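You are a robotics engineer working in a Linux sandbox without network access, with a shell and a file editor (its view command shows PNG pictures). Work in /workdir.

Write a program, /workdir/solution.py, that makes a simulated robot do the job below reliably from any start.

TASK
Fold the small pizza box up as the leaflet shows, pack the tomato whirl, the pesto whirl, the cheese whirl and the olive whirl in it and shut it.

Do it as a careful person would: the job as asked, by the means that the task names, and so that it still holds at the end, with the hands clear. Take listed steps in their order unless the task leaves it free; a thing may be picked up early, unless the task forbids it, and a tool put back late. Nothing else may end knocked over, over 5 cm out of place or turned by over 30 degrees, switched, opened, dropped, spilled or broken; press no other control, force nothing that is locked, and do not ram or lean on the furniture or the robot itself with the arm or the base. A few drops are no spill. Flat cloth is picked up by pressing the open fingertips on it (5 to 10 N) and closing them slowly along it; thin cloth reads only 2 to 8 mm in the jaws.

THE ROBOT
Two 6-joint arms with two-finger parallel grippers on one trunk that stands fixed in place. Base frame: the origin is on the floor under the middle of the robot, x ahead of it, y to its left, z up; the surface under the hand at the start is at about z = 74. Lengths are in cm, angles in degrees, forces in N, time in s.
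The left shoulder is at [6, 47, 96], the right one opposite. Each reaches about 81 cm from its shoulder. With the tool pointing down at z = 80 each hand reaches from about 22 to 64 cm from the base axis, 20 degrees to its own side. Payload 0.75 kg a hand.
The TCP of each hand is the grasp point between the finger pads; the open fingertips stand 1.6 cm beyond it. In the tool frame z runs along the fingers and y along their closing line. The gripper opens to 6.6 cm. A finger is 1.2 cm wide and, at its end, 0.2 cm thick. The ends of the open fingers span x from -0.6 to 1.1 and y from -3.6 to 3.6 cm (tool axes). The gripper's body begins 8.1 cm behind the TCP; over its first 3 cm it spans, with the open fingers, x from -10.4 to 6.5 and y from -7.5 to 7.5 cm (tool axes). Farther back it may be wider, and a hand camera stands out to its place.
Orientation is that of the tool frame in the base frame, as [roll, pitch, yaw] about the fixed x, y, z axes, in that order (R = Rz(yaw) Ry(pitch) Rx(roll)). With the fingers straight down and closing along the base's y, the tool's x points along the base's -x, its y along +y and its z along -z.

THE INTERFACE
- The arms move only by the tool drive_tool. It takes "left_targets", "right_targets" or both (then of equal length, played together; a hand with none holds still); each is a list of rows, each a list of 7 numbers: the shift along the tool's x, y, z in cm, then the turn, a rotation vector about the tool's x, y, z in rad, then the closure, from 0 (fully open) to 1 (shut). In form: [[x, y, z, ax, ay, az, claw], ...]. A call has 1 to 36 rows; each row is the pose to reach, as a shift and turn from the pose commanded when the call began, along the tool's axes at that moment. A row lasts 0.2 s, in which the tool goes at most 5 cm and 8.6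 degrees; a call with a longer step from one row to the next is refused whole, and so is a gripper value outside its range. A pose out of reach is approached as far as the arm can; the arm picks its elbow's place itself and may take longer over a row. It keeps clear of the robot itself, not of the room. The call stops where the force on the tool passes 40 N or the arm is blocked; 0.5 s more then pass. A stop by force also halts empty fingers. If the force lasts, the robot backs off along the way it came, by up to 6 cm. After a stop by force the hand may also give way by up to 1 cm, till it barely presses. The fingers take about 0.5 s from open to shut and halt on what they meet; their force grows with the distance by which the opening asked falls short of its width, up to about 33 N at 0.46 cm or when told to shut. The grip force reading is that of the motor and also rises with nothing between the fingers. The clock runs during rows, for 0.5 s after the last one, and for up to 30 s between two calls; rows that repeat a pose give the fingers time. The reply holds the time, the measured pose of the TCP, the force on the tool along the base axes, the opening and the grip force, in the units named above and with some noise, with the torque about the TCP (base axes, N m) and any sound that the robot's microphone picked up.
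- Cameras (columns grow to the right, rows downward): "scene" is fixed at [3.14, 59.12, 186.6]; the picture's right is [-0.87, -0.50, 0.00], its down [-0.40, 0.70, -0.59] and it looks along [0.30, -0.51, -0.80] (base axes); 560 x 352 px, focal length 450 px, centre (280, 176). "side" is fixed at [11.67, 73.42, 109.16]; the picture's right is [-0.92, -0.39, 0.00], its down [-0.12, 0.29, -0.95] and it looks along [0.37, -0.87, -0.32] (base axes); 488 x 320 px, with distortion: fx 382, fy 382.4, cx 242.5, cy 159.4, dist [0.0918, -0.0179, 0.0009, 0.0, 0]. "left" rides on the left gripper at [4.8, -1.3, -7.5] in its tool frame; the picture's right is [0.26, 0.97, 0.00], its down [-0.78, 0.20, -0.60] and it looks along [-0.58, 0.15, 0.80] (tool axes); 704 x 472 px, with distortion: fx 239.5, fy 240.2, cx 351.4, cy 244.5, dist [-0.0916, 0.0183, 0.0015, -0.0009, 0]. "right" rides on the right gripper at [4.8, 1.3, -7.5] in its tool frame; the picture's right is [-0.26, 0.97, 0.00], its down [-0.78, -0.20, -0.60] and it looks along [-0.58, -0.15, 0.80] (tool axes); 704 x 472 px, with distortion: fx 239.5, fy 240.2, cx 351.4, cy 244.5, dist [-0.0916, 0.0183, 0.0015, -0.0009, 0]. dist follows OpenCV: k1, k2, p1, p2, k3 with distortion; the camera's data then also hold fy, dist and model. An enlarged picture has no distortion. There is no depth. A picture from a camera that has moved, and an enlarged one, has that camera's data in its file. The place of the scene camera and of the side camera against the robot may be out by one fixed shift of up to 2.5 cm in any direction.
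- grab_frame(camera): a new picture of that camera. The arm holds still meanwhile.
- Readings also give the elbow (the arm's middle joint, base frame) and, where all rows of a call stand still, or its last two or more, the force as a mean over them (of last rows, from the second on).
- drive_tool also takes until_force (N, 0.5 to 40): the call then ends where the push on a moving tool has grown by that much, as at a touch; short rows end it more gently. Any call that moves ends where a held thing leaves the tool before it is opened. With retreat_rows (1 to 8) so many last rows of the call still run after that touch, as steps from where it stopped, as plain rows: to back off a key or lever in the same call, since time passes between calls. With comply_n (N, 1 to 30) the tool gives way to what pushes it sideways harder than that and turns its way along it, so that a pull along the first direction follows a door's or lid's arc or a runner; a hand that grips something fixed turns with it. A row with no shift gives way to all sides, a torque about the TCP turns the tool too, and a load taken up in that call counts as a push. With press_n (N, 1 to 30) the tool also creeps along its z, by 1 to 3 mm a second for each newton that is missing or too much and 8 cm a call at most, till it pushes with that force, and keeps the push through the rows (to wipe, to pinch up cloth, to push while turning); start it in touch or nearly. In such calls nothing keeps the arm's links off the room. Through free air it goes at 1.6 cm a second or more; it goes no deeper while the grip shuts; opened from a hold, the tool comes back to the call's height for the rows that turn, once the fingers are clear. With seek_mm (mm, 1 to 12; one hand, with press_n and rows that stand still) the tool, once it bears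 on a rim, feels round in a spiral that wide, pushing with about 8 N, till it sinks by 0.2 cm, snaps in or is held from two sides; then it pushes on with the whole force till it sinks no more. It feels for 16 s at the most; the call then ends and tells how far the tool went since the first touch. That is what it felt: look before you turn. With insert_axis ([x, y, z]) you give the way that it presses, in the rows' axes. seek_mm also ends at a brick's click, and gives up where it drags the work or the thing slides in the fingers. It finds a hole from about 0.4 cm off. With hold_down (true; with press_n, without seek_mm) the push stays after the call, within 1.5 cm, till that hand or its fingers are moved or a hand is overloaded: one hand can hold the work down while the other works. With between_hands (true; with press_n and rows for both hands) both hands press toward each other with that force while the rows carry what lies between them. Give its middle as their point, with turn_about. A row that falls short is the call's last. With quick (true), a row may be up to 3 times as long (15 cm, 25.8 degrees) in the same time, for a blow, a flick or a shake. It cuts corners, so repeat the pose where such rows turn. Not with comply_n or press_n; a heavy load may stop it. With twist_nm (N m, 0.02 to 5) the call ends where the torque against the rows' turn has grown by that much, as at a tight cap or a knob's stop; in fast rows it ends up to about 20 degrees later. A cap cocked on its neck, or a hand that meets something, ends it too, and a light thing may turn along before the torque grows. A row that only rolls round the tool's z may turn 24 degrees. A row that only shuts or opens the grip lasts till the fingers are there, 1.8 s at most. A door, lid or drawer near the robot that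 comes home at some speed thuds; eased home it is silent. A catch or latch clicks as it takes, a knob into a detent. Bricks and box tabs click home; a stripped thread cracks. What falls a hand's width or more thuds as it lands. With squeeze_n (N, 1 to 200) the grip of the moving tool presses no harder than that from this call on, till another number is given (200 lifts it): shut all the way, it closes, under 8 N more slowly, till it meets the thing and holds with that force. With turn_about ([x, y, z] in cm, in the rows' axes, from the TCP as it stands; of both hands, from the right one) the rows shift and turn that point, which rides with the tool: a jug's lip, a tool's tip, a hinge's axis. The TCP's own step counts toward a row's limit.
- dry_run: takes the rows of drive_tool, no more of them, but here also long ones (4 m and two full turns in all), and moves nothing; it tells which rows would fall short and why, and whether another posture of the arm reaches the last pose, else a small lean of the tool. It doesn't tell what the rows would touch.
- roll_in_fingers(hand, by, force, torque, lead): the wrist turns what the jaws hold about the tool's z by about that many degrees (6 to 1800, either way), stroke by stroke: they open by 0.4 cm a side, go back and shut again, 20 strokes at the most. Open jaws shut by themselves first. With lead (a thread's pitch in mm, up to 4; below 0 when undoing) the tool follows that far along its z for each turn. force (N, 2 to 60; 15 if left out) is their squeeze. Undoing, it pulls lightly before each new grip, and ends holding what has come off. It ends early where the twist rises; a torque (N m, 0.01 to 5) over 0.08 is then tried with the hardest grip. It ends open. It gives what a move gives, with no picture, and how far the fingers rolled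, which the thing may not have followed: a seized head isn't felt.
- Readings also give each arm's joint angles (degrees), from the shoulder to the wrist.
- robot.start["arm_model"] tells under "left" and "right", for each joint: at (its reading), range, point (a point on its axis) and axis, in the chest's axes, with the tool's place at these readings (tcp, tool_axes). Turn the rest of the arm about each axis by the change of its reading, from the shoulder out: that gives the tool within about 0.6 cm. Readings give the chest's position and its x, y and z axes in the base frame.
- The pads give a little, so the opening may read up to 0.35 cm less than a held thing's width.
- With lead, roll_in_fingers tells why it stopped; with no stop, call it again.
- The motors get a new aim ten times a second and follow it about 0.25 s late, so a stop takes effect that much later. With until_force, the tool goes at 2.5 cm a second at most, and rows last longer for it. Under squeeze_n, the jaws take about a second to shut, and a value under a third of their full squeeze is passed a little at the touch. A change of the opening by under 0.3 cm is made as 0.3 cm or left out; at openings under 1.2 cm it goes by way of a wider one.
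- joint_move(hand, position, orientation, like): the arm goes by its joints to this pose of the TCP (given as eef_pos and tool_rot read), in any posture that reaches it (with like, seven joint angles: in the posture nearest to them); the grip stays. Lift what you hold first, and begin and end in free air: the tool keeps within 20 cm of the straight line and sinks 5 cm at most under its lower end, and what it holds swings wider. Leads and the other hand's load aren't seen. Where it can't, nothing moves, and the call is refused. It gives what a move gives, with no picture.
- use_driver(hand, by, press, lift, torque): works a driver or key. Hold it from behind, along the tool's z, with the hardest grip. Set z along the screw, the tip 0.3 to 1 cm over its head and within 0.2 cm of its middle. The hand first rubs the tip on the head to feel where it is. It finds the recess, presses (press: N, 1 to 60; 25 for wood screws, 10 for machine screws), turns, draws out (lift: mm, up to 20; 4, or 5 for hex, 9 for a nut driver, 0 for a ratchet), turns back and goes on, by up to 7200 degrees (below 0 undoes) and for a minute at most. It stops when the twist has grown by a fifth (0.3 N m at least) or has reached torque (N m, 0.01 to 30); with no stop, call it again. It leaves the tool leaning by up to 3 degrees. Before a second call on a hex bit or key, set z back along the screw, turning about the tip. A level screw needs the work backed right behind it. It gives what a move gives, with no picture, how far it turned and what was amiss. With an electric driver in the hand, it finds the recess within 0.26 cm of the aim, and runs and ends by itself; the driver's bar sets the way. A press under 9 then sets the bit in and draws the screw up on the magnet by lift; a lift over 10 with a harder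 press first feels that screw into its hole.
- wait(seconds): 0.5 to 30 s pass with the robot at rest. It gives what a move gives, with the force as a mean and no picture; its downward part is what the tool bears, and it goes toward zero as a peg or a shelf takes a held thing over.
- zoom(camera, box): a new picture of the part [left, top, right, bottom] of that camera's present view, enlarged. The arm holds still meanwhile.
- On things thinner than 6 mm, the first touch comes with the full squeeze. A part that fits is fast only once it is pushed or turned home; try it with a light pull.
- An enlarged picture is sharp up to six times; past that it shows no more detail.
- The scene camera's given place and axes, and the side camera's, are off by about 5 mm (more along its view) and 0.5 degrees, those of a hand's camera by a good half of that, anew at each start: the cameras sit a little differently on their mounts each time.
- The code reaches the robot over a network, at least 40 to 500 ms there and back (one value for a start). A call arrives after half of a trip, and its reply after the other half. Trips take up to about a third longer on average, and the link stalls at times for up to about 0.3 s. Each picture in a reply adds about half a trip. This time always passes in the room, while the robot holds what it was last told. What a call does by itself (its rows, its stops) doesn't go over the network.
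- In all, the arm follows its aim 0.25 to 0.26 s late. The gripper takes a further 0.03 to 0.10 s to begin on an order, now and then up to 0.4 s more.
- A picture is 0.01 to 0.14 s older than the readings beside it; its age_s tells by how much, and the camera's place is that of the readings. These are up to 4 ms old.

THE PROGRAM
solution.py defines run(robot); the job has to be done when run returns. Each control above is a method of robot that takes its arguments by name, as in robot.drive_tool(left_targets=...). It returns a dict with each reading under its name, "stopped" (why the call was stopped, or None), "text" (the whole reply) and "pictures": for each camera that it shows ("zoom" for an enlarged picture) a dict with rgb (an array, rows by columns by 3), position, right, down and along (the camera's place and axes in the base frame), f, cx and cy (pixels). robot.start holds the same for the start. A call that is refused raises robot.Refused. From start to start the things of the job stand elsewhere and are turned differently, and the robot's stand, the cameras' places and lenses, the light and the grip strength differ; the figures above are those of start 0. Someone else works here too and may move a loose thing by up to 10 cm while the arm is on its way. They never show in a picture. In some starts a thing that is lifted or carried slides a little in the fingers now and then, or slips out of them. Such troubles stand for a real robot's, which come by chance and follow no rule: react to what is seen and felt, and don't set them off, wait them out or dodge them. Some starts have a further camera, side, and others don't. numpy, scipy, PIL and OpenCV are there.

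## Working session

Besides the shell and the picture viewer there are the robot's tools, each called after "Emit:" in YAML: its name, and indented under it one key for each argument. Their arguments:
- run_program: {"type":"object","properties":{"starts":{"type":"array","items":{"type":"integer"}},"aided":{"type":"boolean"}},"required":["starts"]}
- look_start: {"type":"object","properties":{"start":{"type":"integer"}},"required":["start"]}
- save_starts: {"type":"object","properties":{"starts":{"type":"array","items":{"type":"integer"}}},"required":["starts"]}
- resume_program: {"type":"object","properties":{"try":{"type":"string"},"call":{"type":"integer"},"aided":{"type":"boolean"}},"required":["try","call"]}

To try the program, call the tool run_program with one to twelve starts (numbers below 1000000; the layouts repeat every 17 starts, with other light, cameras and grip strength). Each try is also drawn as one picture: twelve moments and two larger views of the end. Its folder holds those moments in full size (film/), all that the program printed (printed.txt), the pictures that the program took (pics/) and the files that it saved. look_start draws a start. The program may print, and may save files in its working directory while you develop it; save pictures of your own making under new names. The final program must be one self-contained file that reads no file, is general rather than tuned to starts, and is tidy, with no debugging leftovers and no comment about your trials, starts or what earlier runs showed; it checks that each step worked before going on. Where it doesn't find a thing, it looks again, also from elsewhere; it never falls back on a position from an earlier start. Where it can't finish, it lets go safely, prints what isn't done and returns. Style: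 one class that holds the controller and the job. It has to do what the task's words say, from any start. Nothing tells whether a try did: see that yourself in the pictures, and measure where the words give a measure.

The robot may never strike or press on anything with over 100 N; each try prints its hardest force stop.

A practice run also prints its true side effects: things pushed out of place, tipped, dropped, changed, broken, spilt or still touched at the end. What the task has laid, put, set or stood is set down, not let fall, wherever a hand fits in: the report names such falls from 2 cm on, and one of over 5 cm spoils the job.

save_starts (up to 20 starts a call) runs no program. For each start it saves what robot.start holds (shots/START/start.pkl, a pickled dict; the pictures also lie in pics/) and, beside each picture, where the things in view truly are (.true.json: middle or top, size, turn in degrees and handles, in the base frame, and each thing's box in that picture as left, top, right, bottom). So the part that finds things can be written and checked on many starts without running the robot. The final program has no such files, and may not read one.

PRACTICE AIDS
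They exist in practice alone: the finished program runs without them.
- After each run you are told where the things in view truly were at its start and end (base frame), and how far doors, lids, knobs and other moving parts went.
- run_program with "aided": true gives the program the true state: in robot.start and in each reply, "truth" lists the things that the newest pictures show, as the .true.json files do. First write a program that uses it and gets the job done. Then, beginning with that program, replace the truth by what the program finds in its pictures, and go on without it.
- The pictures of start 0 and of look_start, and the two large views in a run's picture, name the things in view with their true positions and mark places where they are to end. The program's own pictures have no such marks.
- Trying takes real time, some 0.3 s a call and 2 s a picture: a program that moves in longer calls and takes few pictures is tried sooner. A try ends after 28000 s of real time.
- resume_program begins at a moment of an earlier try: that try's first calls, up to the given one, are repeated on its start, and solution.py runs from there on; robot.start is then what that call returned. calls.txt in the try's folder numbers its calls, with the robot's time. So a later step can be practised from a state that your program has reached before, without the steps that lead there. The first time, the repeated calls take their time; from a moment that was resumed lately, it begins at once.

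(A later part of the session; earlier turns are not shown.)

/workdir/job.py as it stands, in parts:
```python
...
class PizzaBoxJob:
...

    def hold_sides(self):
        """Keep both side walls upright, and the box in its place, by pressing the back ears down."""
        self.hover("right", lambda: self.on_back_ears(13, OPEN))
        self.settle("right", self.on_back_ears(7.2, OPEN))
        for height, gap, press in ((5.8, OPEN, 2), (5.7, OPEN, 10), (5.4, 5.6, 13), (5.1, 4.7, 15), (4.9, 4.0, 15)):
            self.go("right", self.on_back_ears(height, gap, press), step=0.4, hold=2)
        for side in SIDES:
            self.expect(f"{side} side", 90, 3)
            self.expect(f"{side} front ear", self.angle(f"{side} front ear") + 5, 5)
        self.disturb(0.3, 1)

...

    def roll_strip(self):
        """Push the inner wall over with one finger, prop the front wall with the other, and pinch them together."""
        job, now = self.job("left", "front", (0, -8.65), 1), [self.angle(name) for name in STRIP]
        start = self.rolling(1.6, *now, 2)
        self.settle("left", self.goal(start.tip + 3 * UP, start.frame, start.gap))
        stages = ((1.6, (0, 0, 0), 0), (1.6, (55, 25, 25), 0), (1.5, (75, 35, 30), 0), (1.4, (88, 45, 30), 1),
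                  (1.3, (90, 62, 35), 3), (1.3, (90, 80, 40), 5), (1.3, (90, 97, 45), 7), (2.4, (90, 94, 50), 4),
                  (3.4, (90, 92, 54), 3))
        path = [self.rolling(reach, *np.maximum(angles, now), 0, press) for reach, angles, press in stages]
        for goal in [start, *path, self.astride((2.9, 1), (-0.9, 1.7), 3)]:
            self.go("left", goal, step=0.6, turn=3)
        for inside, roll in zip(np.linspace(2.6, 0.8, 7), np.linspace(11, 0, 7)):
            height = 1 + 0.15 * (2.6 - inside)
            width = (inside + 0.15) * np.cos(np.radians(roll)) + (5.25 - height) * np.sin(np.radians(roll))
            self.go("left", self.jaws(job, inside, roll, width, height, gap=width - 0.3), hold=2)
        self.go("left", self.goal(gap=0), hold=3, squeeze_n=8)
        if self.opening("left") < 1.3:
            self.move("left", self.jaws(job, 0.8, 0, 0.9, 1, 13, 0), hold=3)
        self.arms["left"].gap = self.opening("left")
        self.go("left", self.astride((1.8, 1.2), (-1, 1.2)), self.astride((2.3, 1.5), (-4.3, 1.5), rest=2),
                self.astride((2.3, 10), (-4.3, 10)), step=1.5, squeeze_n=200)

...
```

```bash
cd /workdir
cut -c1-130 runs/072_start9/log.txt | sed -n '/^== 0/,/^== 1 /p' | grep -v -E 'let_go|settle' | head -120
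```

```text
== 0 find the blank and the whirls: ok t=6 | @=44.3,6.6,181
SAVED s0 at call 7
  8 bring [ 43.    6.2 180.9] -> [ 40.  17. 180.]
 11 look l ok 56/92  box 43.0,6.2,181 e(-1.3,-0.4,0) 
   15 drag l at -0.2,0.1,0.3 e -0.2,0.1,0.0 w6.6/6.6 g0 F8,-8,15 | 
   16 drag l at 0.3,0.5,0.4 e 0.3,0.5,0.1 w6.6/6.6 g0 F12,-14,5 | @=42.5,11.4,181
   17 drag l at 0.5,0.7,8.6 e 0.2,0.3,0.2 w6.6/6.6 g0 F-1,2,-8 | 
 20 look l ok 57/94  box 41.3,11.0,182 e(-1.2,-0.4,1) 
   23 drag l at -0.0,-0.1,0.3 e -0.0,-0.1,0.0 w6.6/6.6 g0 F0,3,20 | 
   24 drag l at 0.1,0.6,0.4 e 0.1,0.6,0.1 w6.6/6.6 g0 F11,-14,5 | @=41.2,16.5,181
   25 drag l at 0.2,0.8,8.2 e 0.0,0.2,-0.2 w6.6/6.6 g0 F-1,1,-7 | @=41.3,16.5,181
 27 look l ok 57/94  box 40.1,16.2,181 e(-1.2,-0.3,0) 
 29 look l ok 76/128  box 40.1,16.1,181 e(-1.2,-0.4,0) 
   31 prise l at 10.3,-2.1,0.2 e 0.9,-0.1,0.0 w6.6/6.6 g0 F-19,14,32 | 
   !! 32 ['stopped in row 5 (left hand): the force on the tool passed its limit at 40 N (the readings are from after the ']
   32 prise l STOP at 10.1,-1.9,0.2 e 0.0,0.0,0.0 w6.6/6.2 g0 F5,-6,1 | @=41.5,16.5,181
 35 look l ok 80/133  box 40.4,16.1,181 e(-1.2,-0.4,0) rs=-0/0
   38 prise l at 10.4,-1.9,0.2 e 1.1,0.1,0.0 w6.6/6.6 g0 F-19,12,29 | 
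   39 prise l at 9.6,-1.8,0.5 e 0.3,0.2,0.0 w5.2/5.3 g0 F-11,10,24 | @=41.7,16.5,181
 42 look l ok 77/129  box 40.7,16.1,181 e(-1.2,-0.4,0) rs=-0/0
   44 prise l at 10.3,-2.0,0.3 e 1.0,0.0,0.0 w6.6/6.6 g0 F-19,12,30 | 
   45 prise l at 9.8,-1.9,0.5 e 0.4,0.1,0.0 w5.4/5.3 g0 F-12,9,23 | 
   46 prise l at 9.5,-1.8,1.1 e 0.2,0.2,0.1 w5.0/4.9 g0 F-12,8,20 | 
   47 prise l at 9.2,-1.8,1.6 e 0.2,0.2,0.0 w5.0/4.9 g0 F-13,7,23 | 
   48 prise l at 8.9,-1.7,2.1 e 0.2,0.3,0.1 w4.9/4.8 g0 F-13,6,20 | 
 51 look l ok 79/133  box 40.9,16.1,181 e(-1.2,-0.4,0) rs=1/0
   55 prise l at 10.0,-2.0,0.3 e 0.7,-0.0,0.1 w6.6/6.6 g1 F-15,10,26 | 
   56 prise l at 9.9,-2.0,0.6 e 0.5,0.0,0.1 w6.4/5.3 g9 F-13,10,25 | rs=8 @=42.2,16.5,181
   57 prise l at 9.7,-1.9,1.2 e 0.5,0.1,0.1 w6.3/5.8 g5 F-14,9,22 | rs=23 @=42.2,16.5,182
   58 prise l at 9.3,-1.8,1.9 e 0.4,0.2,0.2 w6.0/5.7 g7 F-16,7,22 | rs=39
   59 prise l at 9.0,-1.8,2.4 e 0.6,0.2,0.1 w5.6/5.5 g8 F-12,4,22 | rs=53 @=42.2,16.5,181
 62 look l ok 78/133  box 41.6,16.1,181 e(-1.2,-0.4,0) rs=23/24
   65 prise l at 9.7,-2.1,0.3 e 0.1,-0.1,0.0 w6.6/6.6 g0 F-3,1,24 | 
   66 prise l at 9.5,-2.1,0.3 e -0.0,-0.1,0.0 w6.3/4.6 g8 F1,-1,24 | 
   67 prise l at 9.3,-2.0,1.1 e -0.0,0.0,0.0 w5.9/5.6 g8 F-10,8,21 | rs=45
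   68 prise l at 8.8,-2.0,1.8 e -0.0,0.0,0.0 w5.3/5.2 g5 F-12,6,20 | rs=66
   !! 69 ['stopped in row 7 (left hand): the held thing left the tool; the commanded pose is now the measured one']
   69 prise l STOP at 8.4,-1.9,2.2 e 0.0,0.0,0.0 w4.7/4.7 g1 F8,-5,3 | rs=83
 72 look l ok 65/141  box 41.8,16.0,181 e(-1.3,-0.4,0) rs=41/41
   74 prise l at 8.7,-2.0,0.3 e -0.0,-0.0,0.0 w6.5/6.6 g0 F1,-3,22 | 
   75 prise l at 8.3,-2.1,0.3 e -0.4,-0.1,0.0 w5.5/4.6 g4 F6,-5,17 | rs=51 @=43.0,16.4,181
   76 prise l at 8.0,-2.0,1.0 e -0.4,-0.0,0.0 w4.8/4.7 g3 F-6,6,16 | rs=74 @=42.9,16.5,181
   77 prise l at 7.5,-2.0,1.5 e -0.4,-0.0,0.1 w4.0/4.0 g2 F-9,6,18 | rs=95
   78 prise l at 7.0,-2.0,1.7 e -0.2,-0.0,0.0 w3.1/3.3 g0 F-13,7,19 | rs=114
 81 look l ok 67/138  box 41.7,15.9,181 e(-1.2,-0.5,0) rs=57/57
   85 bend l at 8.4,-2.1,0.3 e 0.1,-0.1,0.0 w6.5/6.6 g0 F1,-3,21 | @=43.0,16.4,181
   86 bend l at 7.9,-2.0,0.6 e 0.3,-0.0,0.0 w5.4/5.3 g0 F-10,7,18 | rs=64 @=42.9,16.4,181
   87 bend l at 7.3,-2.0,1.3 e 0.2,0.0,0.1 w4.6/4.7 g0 F-10,7,18 | rs=88
   88 bend l at 6.6,-1.9,1.6 e 0.2,0.1,0.1 w3.8/3.9 g0 F-16,7,24 | rs=110
   89 bend l at 6.2,-1.9,1.2 e 0.3,0.1,0.2 w2.2/2.3 g0 F-19,8,29 | rs=129
 92 look l ok 70/134  box 42.3,15.8,181 e(-1.2,-0.4,-0) rs=66/67
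   94 bend l at 7.3,-1.8,0.3 e -0.2,0.2,0.0 w6.6/6.6 g0 F4,-5,17 | 
   95 bend l at 7.1,-1.8,1.0 e 0.1,0.2,0.1 w5.8/5.7 g0 F-8,5,16 | rs=78 @=43.4,16.3,181
   96 bend l at 6.4,-1.7,1.7 e 0.1,0.3,0.2 w5.0/4.9 g0 F-13,7,22 | rs=100
   97 bend l at 5.7,-1.8,1.6 e 0.1,0.2,0.1 w3.3/3.5 g0 F-18,8,26 | rs=123
   98 bend l at 5.5,-1.8,1.3 e 0.4,0.2,0.2 w2.3/2.3 g0 F-22,10,29 | rbe=-7 rs=138 rfe=-7
 101 look l ok 73/136  box 42.6,15.8,180 e(-1.3,-0.5,0) rs=74/76
 103 look l ok 46/90  box 42.8,15.7,180 e(-1.1,-0.6,-0) 
   107 prise l at -9.4,-2.0,0.2 e -0.1,-0.0,0.0 w6.6/6.6 g0 F21,-11,7 | @=43.4,16.2,181
   108 prise l at -9.4,-2.1,0.4 e -0.1,-0.1,-0.0 w6.3/5.3 g8 F13,-6,6 | ls=7 @=43.3,16.2,181
   109 prise l at -9.1,-2.1,1.1 e 0.2,-0.1,-0.1 w5.6/5.7 g0 F12,-6,10 | ls=0 @=43.4,16.2,181
  110 bring [ 42.8  15.7 179.9] -> [ 40.  17. 180.]
 113 look l ok 75/143  box 42.1,15.5,181 e(-1.1,-0.7,-0) ls=-0/0
   117 pull l at 9.0,-2.1,2.8 e -0.0,-0.1,0.3 w3.5/3.5 g0 F2,-1,4 | 
   118 pull l at 8.9,-2.2,2.6 e -0.1,-0.2,0.1 w0.2/0.0 g15 F5,-3,9 | rs=89 @=42.5,16.2,182
   119 pull l at 9.0,-2.1,2.7 e -0.0,-0.1,0.2 w0.2/0.0 g15 F9,-9,-6 | @=40.2,17.5,180
   120 pull l at 9.1,-2.1,12.1 e 0.1,-0.1,0.1 w6.5/6.6 g0 F-1,0,-10 | rs=76
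 122 look l ok 75/141  box 39.1,16.8,180 e(-1.1,-0.7,-0) 
 124 look l ok 45/88  box 39.2,16.7,180 e(-1.0,-0.8,-0) 
   128 prise l at -9.5,-2.1,0.1 e -0.1,-0.1,-0.1 w6.5/6.6 g0 F14,-9,19 | @=39.7,17.4,181
   129 prise l at -9.4,-2.2,0.4 e -0.0,-0.2,-0.1 w6.3/5.3 g8 F12,-6,6 | ls=7 @=39.6,17.4,181
   130 prise l at -9.0,-2.2,1.0 e 0.2,-0.2,-0.1 w5.7/5.7 g0 F10,-7,9 | ls=0 @=39.7,17.4,181
 133 look l ok 46/87  box 38.6,16.6,180 e(-0.9,-0.8,-1) ls=-0/0
   135 prise l at -9.5,-2.1,0.2 e -0.2,-0.1,-0.1 w6.6/6.6 g0 F14,-8,18 | @=39.2,17.3,181
   136 prise l at -9.4,-2.2,0.4 e -0.0,-0.2,-0.1 w6.4/5.3 g6 F13,-6,5 | ls=7 @=39.1,17.3,181
   137 prise l at -9.2,-2.2,1.1 e 0.0,-0.2,-0.0 w6.1/5.9 g0 F10,-5,6 | ls=0
   138 prise l at -8.7,-2.2,1.6 e 0.2,-0.2,-0.1 w5.7/5.7 g0 F10,-8,5 | 
 141 look l ok 46/87  box 38.2,16.7,181 e(-0.8,-0.6,-0) ls=0/0
   144 prise l at -9.8,-2.0,0.2 e -0.5,-0.0,-0.1 w6.5/6.6 g0 F14,-9,20 | @=38.9,17.3,182
   145 prise l at -9.5,-2.1,0.5 e -0.2,-0.1,0.0 w6.5/5.3 g7 F14,-6,7 | ls=8 @=38.8,17.3,182
   146 prise l at -9.1,-2.1,1.1 e 0.1,-0.1,-0.0 w5.9/5.9 g0 F12,-8,9 | ls=0
 149 look l ok 46/86  box 37.8,16.7,181 e(-0.8,-0.6,-1) ls=-0/0
   151 prise l at -9.7,-2.1,0.2 e -0.4,-0.1,-0.0 w6.6/6.6 g0 F15,-9,20 | @=38.5,17.3,182
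   152 prise l at -9.6,-2.1,0.5 e -0.3,-0.1,0.0 w6.3/5.3 g8 F10,-6,7 | ls=7 @=38.4,17.3,182
   153 prise l at -9.1,-2.2,1.1 e 0.1,-0.2,-0.1 w5.7/5.7 g0 F11,-8,8 | ls=0 @=38.3,17.3,183
 156 look l ok 47/87  box 37.4,16.7,182 e(-0.8,-0.6,-1) ls=0/0
   160 prise l at -9.8,-2.2,0.2 e -0.5,-0.2,0.0 w6.6/6.6 g0 F14,-8,20 | 
   161 prise l at -9.7,-2.2,0.5 e -0.4,-0.2,-0.0 w6.3/5.3 g7 F12,-5,8 | ls=7 @=38.1,17.3,183
   162 prise l at -9.3,-2.2,1.1 e -0.1,-0.2,-0.0 w5.9/5.8 g0 F11,-5,5 | ls=5 @=37.9,17.3,183
   163 prise l at -9.0,-2.1,1.8 e -0.2,-0.1,0.1 w5.8/5.7 g0 F10,-7,7 | 
   164 prise l at -8.3,-2.1,2.1 e 0.1,-0.1,-0.2 w5.4/5.5 g0 F5,-1,17 | 
 167 look l ok 46/86  box 37.0,16.6,183 e(-0.7,-0.6,-0) ls=5/5
   169 prise l at -9.8,-2.0,0.2 e -0.5,0.0,-0.0 w6.5/6.6 g0 F14,-6,21 | 
   170 prise l at -9.7,-2.2,0.5 e -0.4,-0.2,0.1 w6.2/5.3 g6 F11,-6,6 | ls=11 @=37.5,17.2,184
   171 prise l at -9.4,-2.2,1.2 e -0.3,-0.2,0.1 w6.1/5.7 g7 F15,-8,7 | ls=27
   172 prise l at -9.1,-2.0,1.8 e -0.3,-0.0,0.1 w5.6/5.5 g2 F12,-7,7 | ls=39 @=37.3,17.2,184
   173 prise l at -8.4,-2.2,2.1 e 0.0,-0.2,-0.2 w5.2/5.3 g0 F7,-4,16 | ls=17 @=37.2,17.2,184
 176 look l ok 46/86  box 36.3,16.6,183 e(-0.7,-0.6,-1) ls=17/17
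   180 prise l at -9.6,-2.1,0.3 e 0.1,-0.1,-0.0 w6.6/6.6 g0 F0,2,21 | 
   181 prise l at -9.5,-2.2,0.3 e 0.2,-0.2,-0.0 w6.4/4.6 g10 F1,1,22 | 
   182 prise l at -9.4,-2.1,0.9 e 0.2,-0.1,0.1 w5.9/5.8 g2 F9,-6,1 | ls=31 @=36.8,17.1,184
   183 prise l at -9.2,-2.0,1.5 e 0.2,-0.0,0.0 w5.8/5.7 g1 F11,-8,8 | ls=42
   184 prise l at -8.8,-2.0,1.9 e 0.2,-0.0,0.0 w5.5/5.4 g0 F12,-10,4 | ls=53 @=36.7,17.1,185
 187 look l ok 45/87  box 35.8,16.6,184 e(-0.6,-0.5,-1) ls=23/24
   190 prise l at -9.6,-2.0,0.3 e -0.1,0.0,0.0 w6.5/6.6 g0 F11,-5,19 | 
   191 prise l at -9.4,-2.0,0.2 e 0.2,-0.0,-0.1 w6.1/4.6 g5 F2,-2,21 | 
   192 prise l at -9.2,-1.9,1.1 e 0.1,0.1,0.1 w5.5/5.5 g4 F11,-10,8 | ls=43 @=36.3,17.1,185
   193 prise l at -8.7,-1.9,1.7 e 0.2,0.1,-0.0 w5.2/5.1 g1 F9,-7,5 | ls=58 @=36.2,17.1,185
   !! 194 ['stopped in row 7 (left hand): the held thing left the tool; the commanded pose is now the measured one']
   194 prise l STOP at -8.3,-2.0,2.1 e 0.0,0.0,0.0 w4.7/4.7 g2 F-0,1,1 | rs=74 ls=67 @=35.7,17.0,186
 197 look l ok 39/96  box 34.8,16.5,185 e(-0.6,-0.5,-1) ls=33/33
   200 prise l at -9.1,-2.0,0.3 e -0.0,0.0,0.0 w6.6/6.6 g0 F11,-8,24 | 
   201 prise l at -8.8,-2.0,0.2 e 0.3,-0.0,-0.1 w6.0/4.6 g4 F2,-2,24 | ls=35
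   202 prise l at -8.5,-1.9,1.0 e 0.4,0.1,-0.0 w5.3/5.2 g3 F6,-8,10 | ls=59
   203 prise l at -8.1,-1.9,1.6 e 0.2,0.1,-0.0 w4.7/4.7 g0 F9,-10,5 | ls=75 @=35.3,17.0,186
   204 prise l at -7.4,-1.9,1.7 e 0.3,0.1,-0.2 w3.8/4.0 g0 F6,-6,16 | ls=97 @=35.2,17.0,186
 207 look l ok 33/96 [33, 33] box 34.5,16.5,185 e(-0.5,-0.5,-2) ls=48/48
   209 prise l at -8.1,-2.1,0.3 e 0.2,-0.1,-0.0 w6.6/6.6 g0 F4,-3,24 | @=35.0,17.0,186
   210 prise l at -7.6,-2.0,0.3 e 0.7,-0.0,-0.0 w5.5/4.6 g6 F-4,0,29 | ls=58 @=35.0,16.9,186
   211 prise l at -7.4,-1.8,1.0 e 0.5,0.2,0.0 w4.4/4.4 g2 F4,-6,9 | ls=82 @=35.3,16.9,186
```

```bash
cd /workdir && cut -c1-170 runs/072_start6/log.txt | sed -n '/^== 9/,/^Trying/p'; echo; cut -c1-170 runs/072_start9/log.txt | sed -n '/^== 9/,/^== 11/p' | grep -v -E "pick|whirls"
```

```text
== 9 raise the back wall: ok t=1557 | ba=31 rbe=95 rw=90 li=1 lw=93 lbe=94 rs=90 fl=64 ls=90 rfe=90 fr=89 to=88 in=92 lfe=90 @=37.6,13.3,180
SAVED s9 at call 896
  898 bring [ 37.4  12.9 179.6] -> [ 35.   5. 180.]
 900 look l ok 31/112 [31, -28] box 37.4,12.8,179 e(-0.2,-0.5,-1) 
   902 pull l at -0.1,-8.4,2.6 e -0.1,-0.1,0.1 w3.5/3.5 g0 F2,-1,5 | 
   903 pull l at 0.1,-8.3,2.2 e 0.1,-0.0,-0.3 w0.8/0.0 g21 F-0,1,5 | 
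   904 pull l at -0.0,-8.4,2.4 e -0.0,-0.1,-0.1 w0.8/0.0 g21 F-7,11,2 | @=35.5,5.6,181
   905 pull l at -0.0,-8.2,12.0 e -0.0,0.1,0.0 w6.6/6.6 g0 F-0,-1,-8 | @=35.5,5.5,181
 907 look l ok 34/114 [34, -31] box 35.1,5.0,180 e(-0.4,-0.5,-1) 
   908 settle l at 1.2,-31.0,22.2 e 0.1,0.0,0.3 w6.6/6.6 g0 F9,-4,-0 | rw=88
 911 look r ok 69/151  box 35.0,5.0,180 e(-0.5,-0.5,-1) 
 911 whirls 
 914 whirls che 1.14 [-1.1 -0.8] | tom 1.14 [-1.  -0.6] | pes 1.07 [-1.1 -0.5] | oli 0.96 [-1.3 -0.6]
 916 whirls tom 1.10 [-1.2 -0.5] | che 1.09 [-1.3 -0.8] | pes 1.00 [-1.2 -0. ] | oli 0.83 [-1.5 -0.2]
   919 pick r at 7.5,38.0,1.0 e 0.2,0.2,-0.0 w6.6/6.6 g0 F0,2,6 | 
   920 pick r at 7.5,38.0,0.9 e 0.2,0.2,-0.1 w4.8/0.0 g4 F-0,0,6 | 
   921 pick r at 7.0,37.9,8.2 e -0.3,0.0,0.1 w4.8/0.0 g5 F-1,1,-9 | 
   922 put r at -17.0,9.6,9.8 e -2.0,1.6,1.3 w4.8/0.0 g2 F-10,-21,6 | ba=36 li=3 fl=77 @=29.3,15.5,221
   923 put r at 2.2,2.5,7.3 e -0.1,0.0,-0.2 w4.8/0.0 g5 F-4,-8,-1 | ba=31 li=1 fl=68 to=86 @=26.2,34.8,183
 924 look r FAIL -13/42 [-36, -13] box 29.1,-5.5,174 e(2.9,-40.4,-8) fl=60/68
Trying to pack the whirls: the box isn't where it was expected.

== 9 raise the back wall: ok t=1609 | rbe=94 rs=90 rw=90 ba=32 rfe=90 fr=89 lbe=95 to=87 fl=66 in=92 lfe=90 ls=89 lw=91 @=37.3,8.8,179
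SAVED s9 at call 762
  764 bring [ 37.1   9.  179.9] -> [ 35.   5. 180.]
 766 look l ok 44/111  box 37.1,8.9,180 e(-0.2,0.1,1) 
   770 pull l at -0.1,-8.4,2.7 e -0.1,-0.1,0.2 w3.5/3.5 g0 F4,-2,5 | 
   771 pull l at 0.0,-8.3,2.5 e 0.0,-0.0,-0.0 w0.9/0.0 g9 F-1,1,4 | in=94 @=37.3,9.0,179
   772 pull l at -0.2,-8.3,2.5 e -0.2,0.0,0.0 w0.9/0.0 g10 F-9,12,3 | @=35.5,5.0,180
   773 pull l at 0.0,-8.2,12.0 e 0.0,0.0,0.0 w6.6/6.6 g0 F-0,2,-8 | @=35.5,4.9,180
 775 look l ok 44/112  box 35.2,5.0,180 e(-0.3,0.1,-0) 
   777 settle r at 2.1,2.2,17.8 e 0.1,0.2,-0.1 w6.6/6.6 g0 F-9,-19,-4 | ba=30
 779 look r ok 68/155  box 35.1,5.0,180 e(-0.4,0.1,-0) 
   791 put r at -15.1,8.0,8.7 e -0.1,-0.0,0.2 w5.0/0.0 g3 F-20,-21,0 | 
   792 put r at 2.1,2.6,7.4 e -0.2,0.1,-0.1 w5.0/0.0 g3 F-3,-7,-0 | 
 793 look r ok 58/130  box 35.2,5.0,180 e(-0.3,0.1,0) 
   796 put r at 2.3,2.5,0.9 e 0.0,0.0,0.0 w5.0/0.0 g3 F3,5,4 | 
   797 put r at 2.4,2.6,11.5 e 0.1,0.1,-0.5 w6.4/6.6 g0 F-1,-4,-8 | 
 799 look r ok 74/155  box 35.2,5.0,180 e(-0.3,0.1,-0) 
   810 put r at -14.8,8.4,8.8 e 0.2,0.4,0.3 w4.9/0.0 g2 F-21,-20,-2 | 
   811 put r at -3.9,2.8,7.0 e 0.0,0.3,-0.5 w4.9/0.0 g3 F13,20,-4 | 
 812 look r ok 27/84 [27, -4] box 35.2,5.0,180 e(-0.3,0.1,-0) 
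   816 put r at -3.8,2.5,1.3 e 0.1,0.0,0.4 w4.9/0.0 g3 F-1,-2,3 | 
   817 put r at -3.9,2.4,11.8 e 0.0,-0.1,-0.2 w6.4/6.6 g0 F-2,-3,-8 | lbe=93
 819 look r ok 72/150  box 35.2,5.0,180 e(-0.3,0.1,-0) 
   830 put r at -15.1,8.3,9.0 e -0.1,0.3,0.5 w5.0/0.0 g5 F-18,-18,-1 | 
   831 put r at 2.2,-3.5,8.1 e -0.1,0.2,0.6 w5.0/0.0 g5 F-11,-25,-0 | 
 832 look r ok 41/97  box 35.2,5.0,180 e(-0.3,0.1,-0) 
   836 put r at 2.3,-3.7,1.1 e -0.0,-0.0,0.2 w5.0/0.0 g5 F1,3,7 | 
   837 put r at 2.3,-3.8,11.7 e 0.0,-0.1,-0.3 w6.4/6.6 g0 F-3,-5,-8 | 
 839 look r ok 76/158  box 35.1,4.9,180 e(-0.4,0.0,-0) 
   849 put r at -15.0,8.1,8.8 e 0.0,0.1,0.3 w4.6/0.0 g3 F-14,-15,-1 | 
   850 put r at -4.0,-3.8,7.6 e -0.1,-0.1,0.1 w4.6/0.0 g3 F-12,-22,-1 | 
 851 look r ok 23/58  box 35.2,5.0,180 e(-0.3,0.1,0) 
   854 put r at -3.8,-3.7,1.3 e 0.1,0.0,0.4 w4.6/0.0 g3 F-4,-5,6 | 
   855 put r at -3.9,-3.5,11.5 e 0.0,0.2,-0.5 w6.4/6.6 g0 F-0,-2,-8 | 
 857 look r ok 77/161  box 35.2,4.9,180 e(-0.3,0.0,-0) 
SAVED s10 at call 857
 859 look l ok 43/114  box 35.3,4.8,180 e(-0.2,-0.1,0) 
   861 lower_lid l at -0.1,-9.2,3.8 e -0.1,-0.0,-0.1 w6.6/6.6 g0 F-8,7,7 | @=35.5,4.7,180
   863 settle r at 0.2,32.3,17.4 e 0.2,0.1,-0.2 w6.4/6.6 g0 F2,1,4 | @=35.5,4.6,180
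   865 push_lid r at -0.1,27.5,6.1 e -0.1,-0.1,-0.1 w3.8/3.7 g0 F-9,-3,5 | 
   866 push_lid r at -0.1,7.7,16.2 e -0.1,-0.1,0.0 w6.6/6.6 g0 F-9,-11,3 | li=12 @=35.5,4.5,180
   867 lower_lid r at -0.2,7.9,13.8 e -0.2,-0.2,0.4 w6.6/6.6 g0 F4,0,5 | ba=91 li=15
   868 lower_lid r at -0.2,7.8,11.2 e -0.2,0.0,0.1 w6.6/6.6 g0 F-9,-11,5 | li=20
   869 lower_lid r at -0.2,7.2,9.6 e -0.2,-0.1,0.3 w6.6/6.6 g0 F-8,-10,6 | li=28
   870 lower_lid r at -0.3,7.3,8.5 e -0.3,-0.1,0.4 w6.6/6.6 g0 F-8,-11,6 | li=34
   871 lower_lid r at -0.3,7.4,7.7 e -0.3,-0.2,0.4 w6.6/6.6 g0 F-8,-10,6 | li=41
   872 lower_lid r at -0.2,6.8,7.1 e -0.2,-0.3,0.3 w6.6/6.6 g0 F2,3,5 | li=46
   873 lower_lid r at -0.1,6.7,6.6 e -0.1,-0.1,0.2 w6.6/6.6 g0 F-8,-12,6 | li=52
   874 lower_lid r at -0.2,6.5,6.4 e -0.2,-0.1,0.3 w6.6/6.6 g0 F-8,-12,6 | li=56
   875 lower_lid r at -0.2,6.3,6.2 e -0.2,-0.1,0.3 w6.6/6.5 g0 F-11,-12,4 | li=62
   876 lower_lid r at -0.2,6.2,5.9 e -0.2,-0.0,0.2 w6.3/6.3 g0 F-11,-15,5 | li=68
   877 lower_lid l at 0.0,-14.4,11.4 e 0.0,-0.1,-0.2 w6.6/6.6 g0 F-3,1,-8 | @=35.4,4.7,180
   878 travel l at -0.1,-14.5,14.8 e -0.1,-0.0,0.0 w6.6/6.6 g0 F-2,0,-9 | @=35.4,4.8,180
 880 look l ok 28/60  box 35.3,4.7,180 e(-0.1,-0.1,0) li=67/67
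   882 tuck_flap l at -0.3,-6.2,8.6 e -0.3,0.4,0.4 w6.6/6.6 g0 F-5,8,4 | fl=133
   883 tuck_flap l at 0.1,-6.5,7.8 e 0.1,0.5,0.3 w6.6/6.6 g0 F2,-1,4 | fl=124 @=35.4,4.9,180
   884 tuck_flap r at -0.2,5.8,6.0 e -0.2,-0.3,0.5 w6.3/6.1 g0 F-10,-13,4 | 
   885 tuck_flap l at 0.1,-6.7,7.3 e 0.1,0.5,0.4 w6.6/6.6 g0 F2,-0,4 | fl=120 @=35.4,4.8,180
   886 tuck_flap r at -0.2,5.8,5.9 e -0.2,-0.2,0.5 w6.0/6.1 g2 F-10,-13,5 | li=72 fl=123
   887 tuck_flap l at 0.1,-7.0,6.7 e 0.1,0.5,0.4 w6.6/6.6 g0 F3,-1,4 | fl=119
   888 tuck_flap r at -0.2,5.9,5.8 e -0.2,-0.2,0.6 w6.0/6.0 g0 F-10,-16,5 | li=74
   889 tuck_flap l at 0.1,-7.2,6.7 e 0.1,0.4,0.3 w6.6/6.6 g0 F6,-3,-2 | fl=117
   890 tuck_flap r at -0.2,5.8,5.7 e -0.2,-0.2,0.7 w6.0/6.0 g0 F-11,-16,7 | li=76 fl=120
   891 tuck_flap l at 0.1,-7.5,6.5 e 0.1,0.3,0.2 w6.6/6.6 g0 F9,-4,-7 | fl=117 @=35.5,4.8,180
   892 tuck_flap r at -0.2,5.8,5.6 e -0.2,-0.2,0.7 w6.0/5.9 g0 F-11,-17,7 | li=79
   893 tuck_flap l at -0.0,-10.4,10.8 e -0.0,-0.1,0.2 w6.6/6.6 g0 F-1,1,-8 | li=81 fl=96
   894 tuck_flap r at -0.2,5.8,5.2 e -0.2,-0.2,0.5 w5.7/5.8 g1 F-11,-16,4 | li=86 fl=93 @=35.5,4.9,180
   895 tuck_flap l at 0.2,-5.4,5.9 e 0.2,-0.1,-0.2 w6.6/6.6 g0 F-3,3,5 | li=89 fl=91
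   896 tuck_flap l at 0.5,-5.7,5.1 e 0.5,-0.3,-0.7 w6.6/6.6 g0 F-1,0,11 | li=92 fl=89
   897 tuck_flap l at 0.5,-5.7,15.3 e 0.1,0.0,0.2 w6.6/6.6 g0 F-0,1,-9 | 
   898 tuck_flap r at -0.1,6.5,6.0 e -0.1,-0.1,-0.1 w6.4/6.6 g0 F11,14,-6 | ba=88 li=94 @=35.4,5.0,180
   899 tuck_flap r at -0.1,6.4,15.9 e 0.0,-0.1,-0.1 w6.4/6.6 g0 F-1,-1,-8 | fl=86
 902 look l ok 32/65 [20, 32] box 35.3,4.9,180 e(-0.1,-0.1,0) ba=90 li=91/94
== 11 shut the lid: ok t=1842 | rbe=93 rs=90 rw=91 ba=88 rfe=90 li=94 fr=90 lbe=93 to=85 fl=86 in=94 lfe=90 ls=90 lw=91 @=35.4,5.0,180
```

```bash
cd /workdir && for s in 6 15 9 1; do echo "--- $s"; cut -c1-170 runs/072_start$s/log.txt | sed -n '/^== 2/,/^== 3/p' | grep -v -E "pull|bring|pin r|SAVED|^== 2" | head -24; done
```

```text
--- 6
 527 look l ok 58/130 [58, 56, 50, 28, 27, 13, 28] box 37.0,15.9,179 e(-0.5,-0.6,-1) fr=0/0 to=0/-0 in=0/-0
 529 look r ok 73/149  box 37.1,16.0,179 e(-0.4,-0.5,-1) lbe=-0/-8
   535 curl_strip l at -0.2,-16.1,0.5 e -0.2,0.2,0.2 w6.6/6.6 g0 F-14,18,10 | @=37.6,16.4,179
   536 curl_strip l at -0.1,-14.2,4.2 e -0.1,0.4,0.0 w6.6/6.6 g0 F-0,8,-4 | to=15 in=35 @=37.6,16.2,180
   537 curl_strip l at -0.2,-17.1,8.4 e -0.2,-0.0,0.0 w6.6/6.6 g0 F-1,-0,-8 | to=2 in=14
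 539 look l ok 45/99 [43, 45, 44, 18, 17] box 37.1,15.8,179 e(-0.5,-0.4,-1) fr=0/0 to=4/2 in=13/14 lbe=-0/-8
   !! 543 ['stopped in row 10 (left hand): the force on the tool passed its limit at 40 N (the readings are from after the']
   543 raise_strip l STOP at -0.3,-16.6,0.7 e 0.0,0.0,0.0 w6.6/6.6 g0 F6,-4,0 | 
   544 raise_strip l at -0.1,-14.6,14.8 e -0.1,-0.2,0.2 w6.6/6.6 g0 F0,-0,-7 | fr=12 @=37.7,16.0,180
 546 look l ok 44/100 [44, 44, 44, 17, 17] box 37.2,15.7,179 e(-0.5,-0.3,-1) fr=10/12 to=5/2 in=15/14 lbe=-0/-8
   548 raise_strip l at -0.2,-4.5,8.1 e -0.2,-0.1,0.0 w6.6/6.6 g0 F-9,8,1 | fr=46 to=8 in=24 lfe=78 @=37.9,10.3,181
   549 raise_strip l at -0.2,-14.2,14.8 e -0.2,0.2,0.3 w6.6/6.6 g0 F1,-1,-7 | fr=19 to=2 in=15 @=37.9,10.2,181
 551 look l FAIL -0/104 [-18, -18, -17, 0, -2, -5] box 37.3,15.0,179 e(-0.6,4.8,-2) fr=38/19 to=17/2 in=25/15 lbe=-0/-8
Trying to raise the front wall: the box isn't where it was expected.
   552 back_off r at -1.0,6.1,13.7 e -0.7,-0.6,3.8 w6.6/6.6 g0 F6,8,-6 | 
 556 look l ok 56/132  box 37.5,10.3,181 e(-0.4,0.1,-0) fr=31/19
 558 look l ok 45/135 [45, 48] box 37.6,10.1,181 e(-0.3,-0.1,-0) fr=30/19 lbe=-0/-8
 565 look l ok 46/144 [46, -15] box 37.3,14.5,181 e(-0.6,-0.2,0) fr=30/18 lbe=-0/-8
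 567 look l ok 54/130 [36, 52, 54, 34, 33, 13, 26] box 37.4,14.5,181 e(-0.5,-0.2,-0) fr=16/18 to=6/2 in=16/15
Trying to raise the front wall: the right hand is held back.
 572 look l ok 58/128  box 37.5,14.6,181 e(-0.4,-0.1,0) lbe=-0/-8
 574 look l ok 57/131 [38, 52, 57, 37, 33, 13, 29] box 37.5,14.5,181 e(-0.4,-0.2,0) fr=16/18 to=6/2 in=16/15 lbe=-0/-8
 578 look r ok 69/150  box 37.4,14.4,181 e(-0.5,-0.3,-0) lbe=-0/-8
   584 raise_strip l at -0.1,-4.4,8.2 e -0.1,0.0,0.2 w6.6/6.6 g0 F-9,9,4 | ls=80 rfe=91 fr=90 to=8 in=23 lfe=91 @=37.8,14.7,181
--- 15
 873 look l ok 80/161  box 38.8,17.7,181 e(-0.2,0.1,0) 
 881 look l ok 75/163  box 36.3,14.9,181 e(-0.0,0.1,-0) 
 883 look l ok 58/124 [58, 55, 48, 40, 26, 11, 27] box 36.3,14.7,181 e(-0.0,-0.1,-0) fr=1/0 to=0/-0 in=0/-0
 885 look r ok 62/142  box 36.3,14.8,181 e(0.0,0.0,-0) 
   889 curl_strip l at -0.1,-15.9,0.6 e -0.1,0.3,0.2 w6.6/6.6 g1 F-10,18,11 | @=36.2,14.6,181
   890 curl_strip l at -0.0,-14.5,4.2 e -0.0,0.1,-0.0 w6.6/6.6 g0 F-4,15,-1 | to=16 in=28 @=36.2,14.5,181
   891 curl_strip l at -0.1,-17.0,8.4 e -0.1,0.0,0.1 w6.6/6.6 g0 F-2,1,-8 | to=2 in=9
 893 look l ok 47/95 [46, 47, 44, 16, 13] box 36.3,14.6,181 e(0.1,0.1,-0) fr=1/0 to=3/2 in=12/9
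   !! 896 ['stopped in row 9 (left hand): the force on the tool passed its limit at 40 N (the readings are from after the ']
   896 raise_strip l STOP at 0.0,-17.2,0.8 e 0.0,0.0,0.0 w6.6/6.6 g0 F4,-4,4 | 
   897 raise_strip l at -0.1,-14.4,14.6 e -0.1,-0.0,0.1 w6.6/6.6 g0 F-2,0,-8 | 
 899 look l ok 48/94 [48, 48, 44, 16, 15] box 36.3,14.6,181 e(0.1,0.1,-0) fr=0/0 to=3/2 in=12/9
   902 raise_strip l at -0.1,-4.4,8.2 e -0.1,-0.0,0.1 w6.6/6.6 g0 F-10,8,0 | @=36.3,13.3,180
   903 raise_strip l at -0.1,-14.3,14.9 e -0.1,0.1,0.4 w6.6/6.6 g0 F-2,0,-8 | 
 905 look l ok 46/93 [46, 46, 44, 28, 15] box 36.3,13.6,181 e(0.0,0.3,1) fr=-0/1 to=4/2 in=13/9
   907 raise_strip l at -0.0,-4.6,8.0 e -0.0,-0.2,-0.1 w6.6/6.6 g0 F-9,11,0 | fr=41 to=10 lfe=80 in=19 @=36.5,6.8,182
   908 raise_strip l at -0.1,-14.3,14.7 e -0.1,0.1,0.2 w6.6/6.6 g0 F-2,1,-8 | fr=16 to=3 in=10
 910 look l FAIL -0/34 [-22, -22, -22, -7, -7, 0] box 33.9,5.9,190 e(-2.6,-0.9,8) fr=47/16 to=14/3 in=21/10
Trying to raise the front wall: the box isn't where it was expected.
   911 back_off r at -0.8,5.5,14.3 e -0.5,-0.4,4.2 w6.6/6.6 g0 F12,18,-4 | 
 915 look l ok 59/143  box 36.7,7.7,183 e(0.2,0.9,1) fr=29/16
 917 look l ok 61/170  box 36.8,7.4,183 e(0.3,0.6,1) fr=27/16
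 924 look l ok 69/171  box 36.3,14.6,180 e(0.1,0.5,1) fr=26/16
 926 look l ok 61/124 [40, 60, 60, 61, 31, 19, 30] box 36.4,14.4,180 e(0.2,0.3,1) fr=17/16 to=3/3 in=12/10
--- 9
 298 look l ok 78/160  box 39.0,17.3,183 e(-0.5,-0.2,1) 
 305 look l ok 80/162  box 36.3,15.0,181 e(-0.4,-0.2,1) 
 307 look l ok 63/128 [63, 60, 56, 35, 33, 18, 34] box 36.4,15.1,181 e(-0.3,-0.1,1) fr=-0/0 to=0/-0 in=0/-0
 309 look r ok 53/148  box 36.5,15.2,181 e(-0.2,0.0,1) 
   313 settle l at 0.0,-17.3,1.4 e 0.0,-0.2,-0.1 w6.6/6.6 g0 F-10,5,6 | @=36.8,15.3,180
   316 curl_strip l at -0.0,-16.1,0.5 e -0.0,0.2,0.2 w6.6/6.6 g0 F-14,18,3 | @=36.8,15.2,180
   317 curl_strip l at 0.0,-14.4,4.4 e 0.0,0.2,0.2 w6.6/6.6 g0 F-6,14,-2 | to=16 in=33 @=36.8,15.1,180
   318 curl_strip l at -0.0,-17.2,8.4 e -0.0,-0.2,0.0 w6.6/6.6 g0 F-0,-0,-9 | to=1 in=12
 320 look l ok 49/103 [49, 49, 46, 24, 22] box 36.6,15.1,180 e(-0.2,0.0,0) fr=-0/0 to=3/1 in=12/12
   322 raise_strip l at -0.0,-4.5,8.1 e -0.0,-0.1,0.0 w6.6/6.6 g0 F-11,10,4 | rs=77 rfe=91 fr=90 to=9 in=21 lfe=91 @=36.8,15.0,180
   323 raise_strip l at -0.3,-14.2,14.6 e -0.3,0.2,0.0 w6.6/6.6 g0 F-2,-1,-8 | rfe=80 fr=42 to=4 in=15 lfe=80
 325 look l ok 52/109 [22, 22, 37, 47, 52] box 36.5,15.1,181 e(-0.3,0.1,1) fr=40/42 to=7/4 in=15/15
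   326 stand_front r at 0.1,4.7,10.2 e 0.1,0.2,-0.5 w6.6/6.6 g0 F-2,-2,-7 | @=36.9,15.1,180
== 3 raise the front wall: ok t=672 | rs=77 rfe=80 fr=42 lbe=-1 to=4 in=15 lfe=80 ls=75 @=36.9,15.1,180
--- 1
 289 look l ok 66/163  box 39.2,17.0,180 e(0.3,0.5,-0) rs=89/75
 296 look l ok 65/162  box 38.1,13.9,180 e(0.3,0.6,-1) rs=89/76
 298 look l ok 52/110 [52, 49, 43, 32, 31, 13, 25] box 38.2,13.8,181 e(0.4,0.5,-0) fr=-0/0 to=-0/-0 in=-0/-0 rs=89/76
 300 look r ok 25/147 [25, 15] box 38.1,13.8,180 e(0.3,0.5,-1) rs=89/76
   302 settle r at -0.1,4.2,1.5 e -0.1,-0.3,0.0 w6.6/6.6 g0 F-13,-18,4 | @=37.8,13.4,181
   303 settle r at 0.2,4.5,1.3 e 0.2,0.0,-0.2 w6.6/6.6 g0 F13,19,-6 | @=37.8,13.3,181
   308 curl_strip l at -0.1,-16.3,0.6 e -0.1,-0.1,0.2 w6.6/6.6 g0 F-13,22,10 | @=38.0,13.5,180
   309 curl_strip l at -0.0,-14.6,4.4 e -0.0,-0.0,0.2 w6.6/6.6 g0 F-5,14,1 | to=14 in=36 @=38.1,13.4,180
   310 curl_strip l at -0.2,-17.2,8.6 e -0.2,-0.1,0.2 w6.6/6.6 g0 F-0,-1,-9 | to=0 in=14
 312 look l ok 45/104 [42, 45, 39, 19, 17] box 38.3,13.9,180 e(0.2,0.5,-0) fr=-0/0 to=4/0 in=13/14 rs=90/76
   315 raise_strip l at -0.3,-4.5,8.5 e -0.3,-0.1,0.4 w6.6/6.6 g0 F-8,9,3 | fr=70 to=16 in=58 lfe=84
   316 raise_strip l at 0.0,-14.4,14.7 e 0.0,0.0,0.1 w6.6/6.6 g0 F-1,-1,-8 | fr=32 to=5 in=28 lfe=81
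 318 look l ok 41/101 [16, 17, 39, 41, 41] box 38.3,14.0,180 e(0.2,0.6,0) fr=31/32 to=12/5 in=20/28 rs=90/76
   320 push_front l at -0.1,-11.6,3.5 e -0.1,0.1,-0.0 w6.6/6.6 g0 F-9,3,6 | 
   321 push_front l at -0.0,-6.0,5.4 e -0.0,-0.4,0.0 w6.6/6.6 g0 F-9,8,4 | rfe=89 fr=88 ls=76 lfe=89
   322 push_front l at -0.1,-12.5,13.5 e -0.1,0.2,0.1 w6.6/6.6 g0 F1,-1,-8 | rfe=84 fr=43 lfe=81
 324 look l ok 39/106 [18, 18, 19, 39, 39] box 38.5,13.8,180 e(0.4,0.4,-0) fr=41/43 to=13/5 in=20/28 rs=90/75
   325 stand_front r at -0.1,4.6,10.9 e -0.2,0.1,-0.5 w6.6/6.6 g0 F-2,-3,-7 | 
== 3 raise the front wall: ok t=722 | rbe=-1 rs=75 rfe=84 fr=43 to=5 ls=76 in=28 lfe=81 @=38.1,13.4,180
```

```bash
cd /workdir && for s in 1 9; do echo "--- $s"; cut -c1-190 runs/072_start$s/log.txt | sed -n '/^== 4/,/^== 5\|^Trying/p' | grep -v -E "pull|bring|pin r|SAVED|^== 4" | sed 's/roll_strip/rs/;s/hold_sides/hs/' | head -34; done
```

```text
--- 1
   361 settle l at -0.0,-12.7,13.3 e -0.0,-0.0,-0.1 w6.6/6.6 g0 F12,-3,-4 | fr=38
 362 look l ok 59/143 [59, 59, 17, 31] box 38.3,20.4,180 e(0.3,0.4,-0) fr=38/38 to=11/4 in=19/28
 364 look r ok 29/130 [29, -14] box 38.5,20.6,180 e(0.5,0.6,-0) in=19/28 rs=91/76
   366 hs r at -0.4,3.2,4.9 e -0.4,0.0,0.3 w6.6/6.6 g0 F-9,-15,11 | rs=80
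   367 hs r at -0.5,3.3,4.8 e -0.5,0.2,0.3 w6.5/6.6 g0 F10,12,17 | 
   368 hs r at -0.5,3.5,4.4 e -0.5,0.3,0.2 w5.4/5.6 g0 F-8,-13,26 | rbe=83 rs=87 lbe=82 ls=84
   369 hs r at -0.6,3.6,4.1 e -0.6,0.4,0.2 w4.5/4.7 g0 F-5,-11,27 | rs=92 rfe=88 ls=90 lfe=86
   370 hs r at -0.6,3.5,3.9 e -0.6,0.3,0.2 w4.0/4.0 g0 F-4,-11,28 | ls=92 lfe=88
 371 look l ok 50/119  box 38.5,20.7,180 e(0.5,0.7,-0) in=19/28
   374 settle l at 0.1,-16.7,6.6 e 0.1,-0.0,-0.1 w3.3/3.4 g0 F8,3,-8 | rbe=85
   375 rs l at 0.2,-16.7,3.5 e 0.2,0.0,-0.2 w3.3/3.4 g0 F-7,-2,8 | 
   376 rs l at 0.2,-14.7,3.6 e 0.2,-0.1,-0.1 w3.3/3.4 g0 F7,4,-11 | 
   377 rs l at 0.1,-12.2,4.8 e 0.1,0.1,-0.0 w4.2/4.1 g0 F6,4,-10 | fr=62
   378 rs l at 0.0,-9.6,5.1 e 0.0,-0.1,-0.0 w3.9/3.7 g0 F8,4,-10 | fr=84
   379 rs l at -0.0,-8.4,5.1 e -0.0,-0.4,0.1 w3.3/3.4 g0 F5,7,-3 | lbe=84 rfe=90 fr=90 to=17 in=48 lfe=90
   380 rs l at -0.1,-8.1,4.8 e -0.1,-0.3,0.2 w3.0/3.0 g1 F1,5,-0 | to=38 in=54
   381 rs l at -0.3,-7.9,4.6 e -0.3,-0.1,0.4 w2.5/2.5 g2 F-2,2,1 | to=58
   382 rs l at -0.4,-7.7,4.6 e -0.4,0.2,0.7 w2.1/2.0 g9 F-4,1,4 | to=66 in=59
   383 rs l at 0.0,-7.4,3.3 e 0.0,0.2,-0.0 w2.5/2.5 g1 F-9,5,4 | in=81
   384 rs l at -0.0,-7.2,2.6 e -0.0,0.1,0.1 w2.9/3.0 g2 F-8,5,9 | in=83
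   385 rs l at 0.1,-7.5,1.3 e 0.1,0.1,-0.1 w3.9/3.9 g1 F-9,6,5 | in=87
   386 rs l at 0.2,-7.4,1.3 e 0.2,0.3,-0.0 w3.2/3.2 g2 F-3,1,-6 | rbe=87 in=90 @=38.0,20.1,180 tilt1
   387 rs l at 0.2,-7.7,1.2 e 0.2,0.2,-0.1 w2.9/2.8 g1 F11,-10,-8 | ba=2 lbe=86 in=95 @=38.0,20.1,180 tilt2
   388 rs l at 0.2,-7.7,1.2 e 0.2,0.2,-0.0 w2.5/2.4 g1 F11,-8,-8 | in=99
   389 rs l at 0.2,-7.8,1.2 e 0.2,0.2,-0.0 w1.9/1.9 g1 F9,-8,-8 | in=104
   390 rs l at 0.2,-8.1,1.2 e 0.2,0.1,-0.1 w1.4/1.5 g1 F11,-8,-7 | to=64 in=110
   391 rs l at 0.2,-8.3,1.1 e 0.2,-0.0,-0.1 w1.1/1.1 g1 F9,-7,-8 | in=115
   392 rs l at 0.2,-8.3,1.1 e 0.2,0.1,-0.2 w0.9/0.7 g16 F11,-8,-4 | in=117
   393 rs l at 0.2,-8.3,1.1 e 0.2,0.0,-0.1 w0.9/0.0 g8 F10,-8,-3 | 
   394 rs l at 0.3,-8.4,0.5 e 0.3,-0.1,-0.5 w0.9/0.0 g8 F4,-4,12 | ba=0 lbe=82 @=37.9,20.1,180
   395 rs l at 0.0,-9.6,10.0 e 0.0,0.0,0.0 w6.6/6.6 g0 F-0,-2,-9 | rbe=89 ba=4 lbe=86 fr=52 to=36 in=69 @=37.9,20.2,180 tilt4
 397 look l ok 18/100 [18, 7, 0] box 38.7,20.5,180 e(0.8,0.3,0) fr=51/52 to=39/36 in=60/69
Trying to roll the front wall in: the front wall has sprung open.
--- 9
   365 settle l at -0.0,-12.5,13.3 e -0.0,0.2,-0.1 w6.5/6.6 g0 F13,-3,-3 | fr=38
 366 look l ok 80/152 [80, 65, 31, 53] box 36.0,19.0,179 e(-0.6,0.1,0) fr=35/38 to=8/3 in=15/14
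 368 look r ok 65/130  box 36.1,19.0,180 e(-0.5,0.1,1) 
   372 hs r at -0.1,3.2,4.9 e -0.1,-0.1,0.3 w6.6/6.6 g0 F-6,-10,10 | @=36.6,18.8,179
   373 hs r at -0.0,3.2,4.8 e -0.0,-0.1,0.2 w6.5/6.6 g0 F-1,0,18 | @=36.7,18.9,179
   374 hs r at 0.0,3.3,4.5 e 0.0,-0.0,0.2 w5.4/5.6 g0 F1,1,22 | rbe=79 rs=85 ls=82
   375 hs r at 0.1,3.4,4.0 e 0.1,0.1,0.1 w4.5/4.7 g0 F0,1,23 | rs=92 rfe=88 lfe=83 ls=88
   376 hs r at 0.1,3.4,3.7 e 0.1,0.1,-0.0 w3.9/4.0 g0 F-10,-12,27 | lbe=84 lfe=86 ls=90 @=36.8,18.9,179
 377 look l ok 65/130  box 36.2,19.1,179 e(-0.6,0.2,0) 
   380 rs l at 0.1,-17.2,3.3 e 0.1,-0.1,-0.1 w3.0/3.0 g0 F-7,-1,8 | fr=32
   381 rs l at 0.1,-15.2,3.2 e 0.1,-0.2,-0.2 w3.0/3.0 g0 F9,3,-11 | fr=36
   382 rs l at -0.0,-12.4,4.5 e -0.0,-0.1,-0.3 w4.1/4.1 g0 F10,3,-12 | fr=65 lfe=88
   383 rs l at -0.1,-9.6,5.0 e -0.1,-0.2,-0.1 w3.8/3.7 g0 F8,3,-11 | rfe=90 fr=88 lfe=90
   384 rs l at -0.4,-8.6,4.9 e -0.4,-0.6,-0.1 w3.5/3.4 g0 F8,10,-3 | fr=91 to=33 in=25 @=36.9,18.9,179
   385 rs l at -0.5,-8.2,4.9 e -0.5,-0.4,0.3 w2.9/2.9 g1 F-2,7,0 | to=56 @=36.9,18.8,179
   386 rs l at -0.5,-7.9,4.8 e -0.5,-0.1,0.6 w2.4/2.5 g1 F-5,7,7 | to=70 in=30
   387 rs l at -0.5,-7.8,4.7 e -0.5,0.1,0.8 w1.9/2.0 g2 F-8,5,10 | to=79 in=34 @=36.9,18.8,178
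   388 rs l at -0.2,-7.5,3.2 e -0.2,0.2,-0.1 w2.6/2.5 g1 F-9,5,7 | lbe=86 to=98 in=42 @=36.9,18.8,179
   389 rs l at -0.3,-7.3,2.4 e -0.3,0.1,-0.1 w3.0/3.0 g1 F-6,4,8 | in=46
   390 rs l at -0.0,-7.6,1.1 e -0.0,0.1,-0.2 w3.7/3.9 g0 F-9,6,6 | rbe=81 in=56
   391 rs l at 0.0,-7.6,1.2 e 0.0,0.2,-0.1 w3.2/3.2 g1 F-5,2,-3 | in=58 @=36.9,18.9,179
   392 rs l at -0.0,-7.5,1.3 e -0.0,0.3,-0.0 w2.9/2.8 g4 F10,-13,0 | in=60
   393 rs l at -0.1,-7.7,1.4 e -0.1,0.3,0.1 w2.5/2.4 g7 F5,-8,-0 | to=89 in=72 @=36.9,18.9,178
   394 rs l at -0.1,-7.8,1.4 e -0.1,0.2,0.1 w2.1/1.9 g7 F10,-11,0 | to=81 in=84
   395 rs l at -0.1,-8.1,1.4 e -0.1,0.1,0.1 w1.6/1.5 g10 F8,-8,-0 | fr=89 to=74 in=96 @=37.0,18.8,178
   !! 396 ['stopped in row 3 (left hand): the held thing left the tool; the commanded pose is now the measured one']
   397 rs l at -0.2,-8.3,1.4 e -0.2,-0.1,0.2 w0.8/1.1 g26 F11,-5,-4 | to=70 in=110
   398 rs l at -0.1,-8.3,1.4 e -0.1,0.1,0.1 w0.8/0.7 g14 F10,-6,1 | 
   399 rs l at -0.1,-8.3,1.4 e -0.1,0.0,0.1 w0.9/0.0 g8 F9,-7,-0 | 
   400 rs l at 0.1,-8.3,0.7 e 0.1,-0.0,-0.3 w0.9/0.0 g8 F4,-3,11 | to=80 in=100 @=36.9,18.9,179
   !! 401 ['heard: click, click']
   401 rs l at 0.0,-9.6,10.1 e 0.0,0.1,0.1 w6.6/6.6 g0 F-1,2,-9 | 
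 403 look l ok 37/90 [18, 37] box 36.5,19.1,179 e(-0.4,0.2,0) fr=90/90 to=82/80 in=95/99
   406 settle l at 0.0,-8.1,6.5 e 0.0,0.0,-0.0 w6.6/6.6 g0 F1,-2,-7 | lbe=84
```

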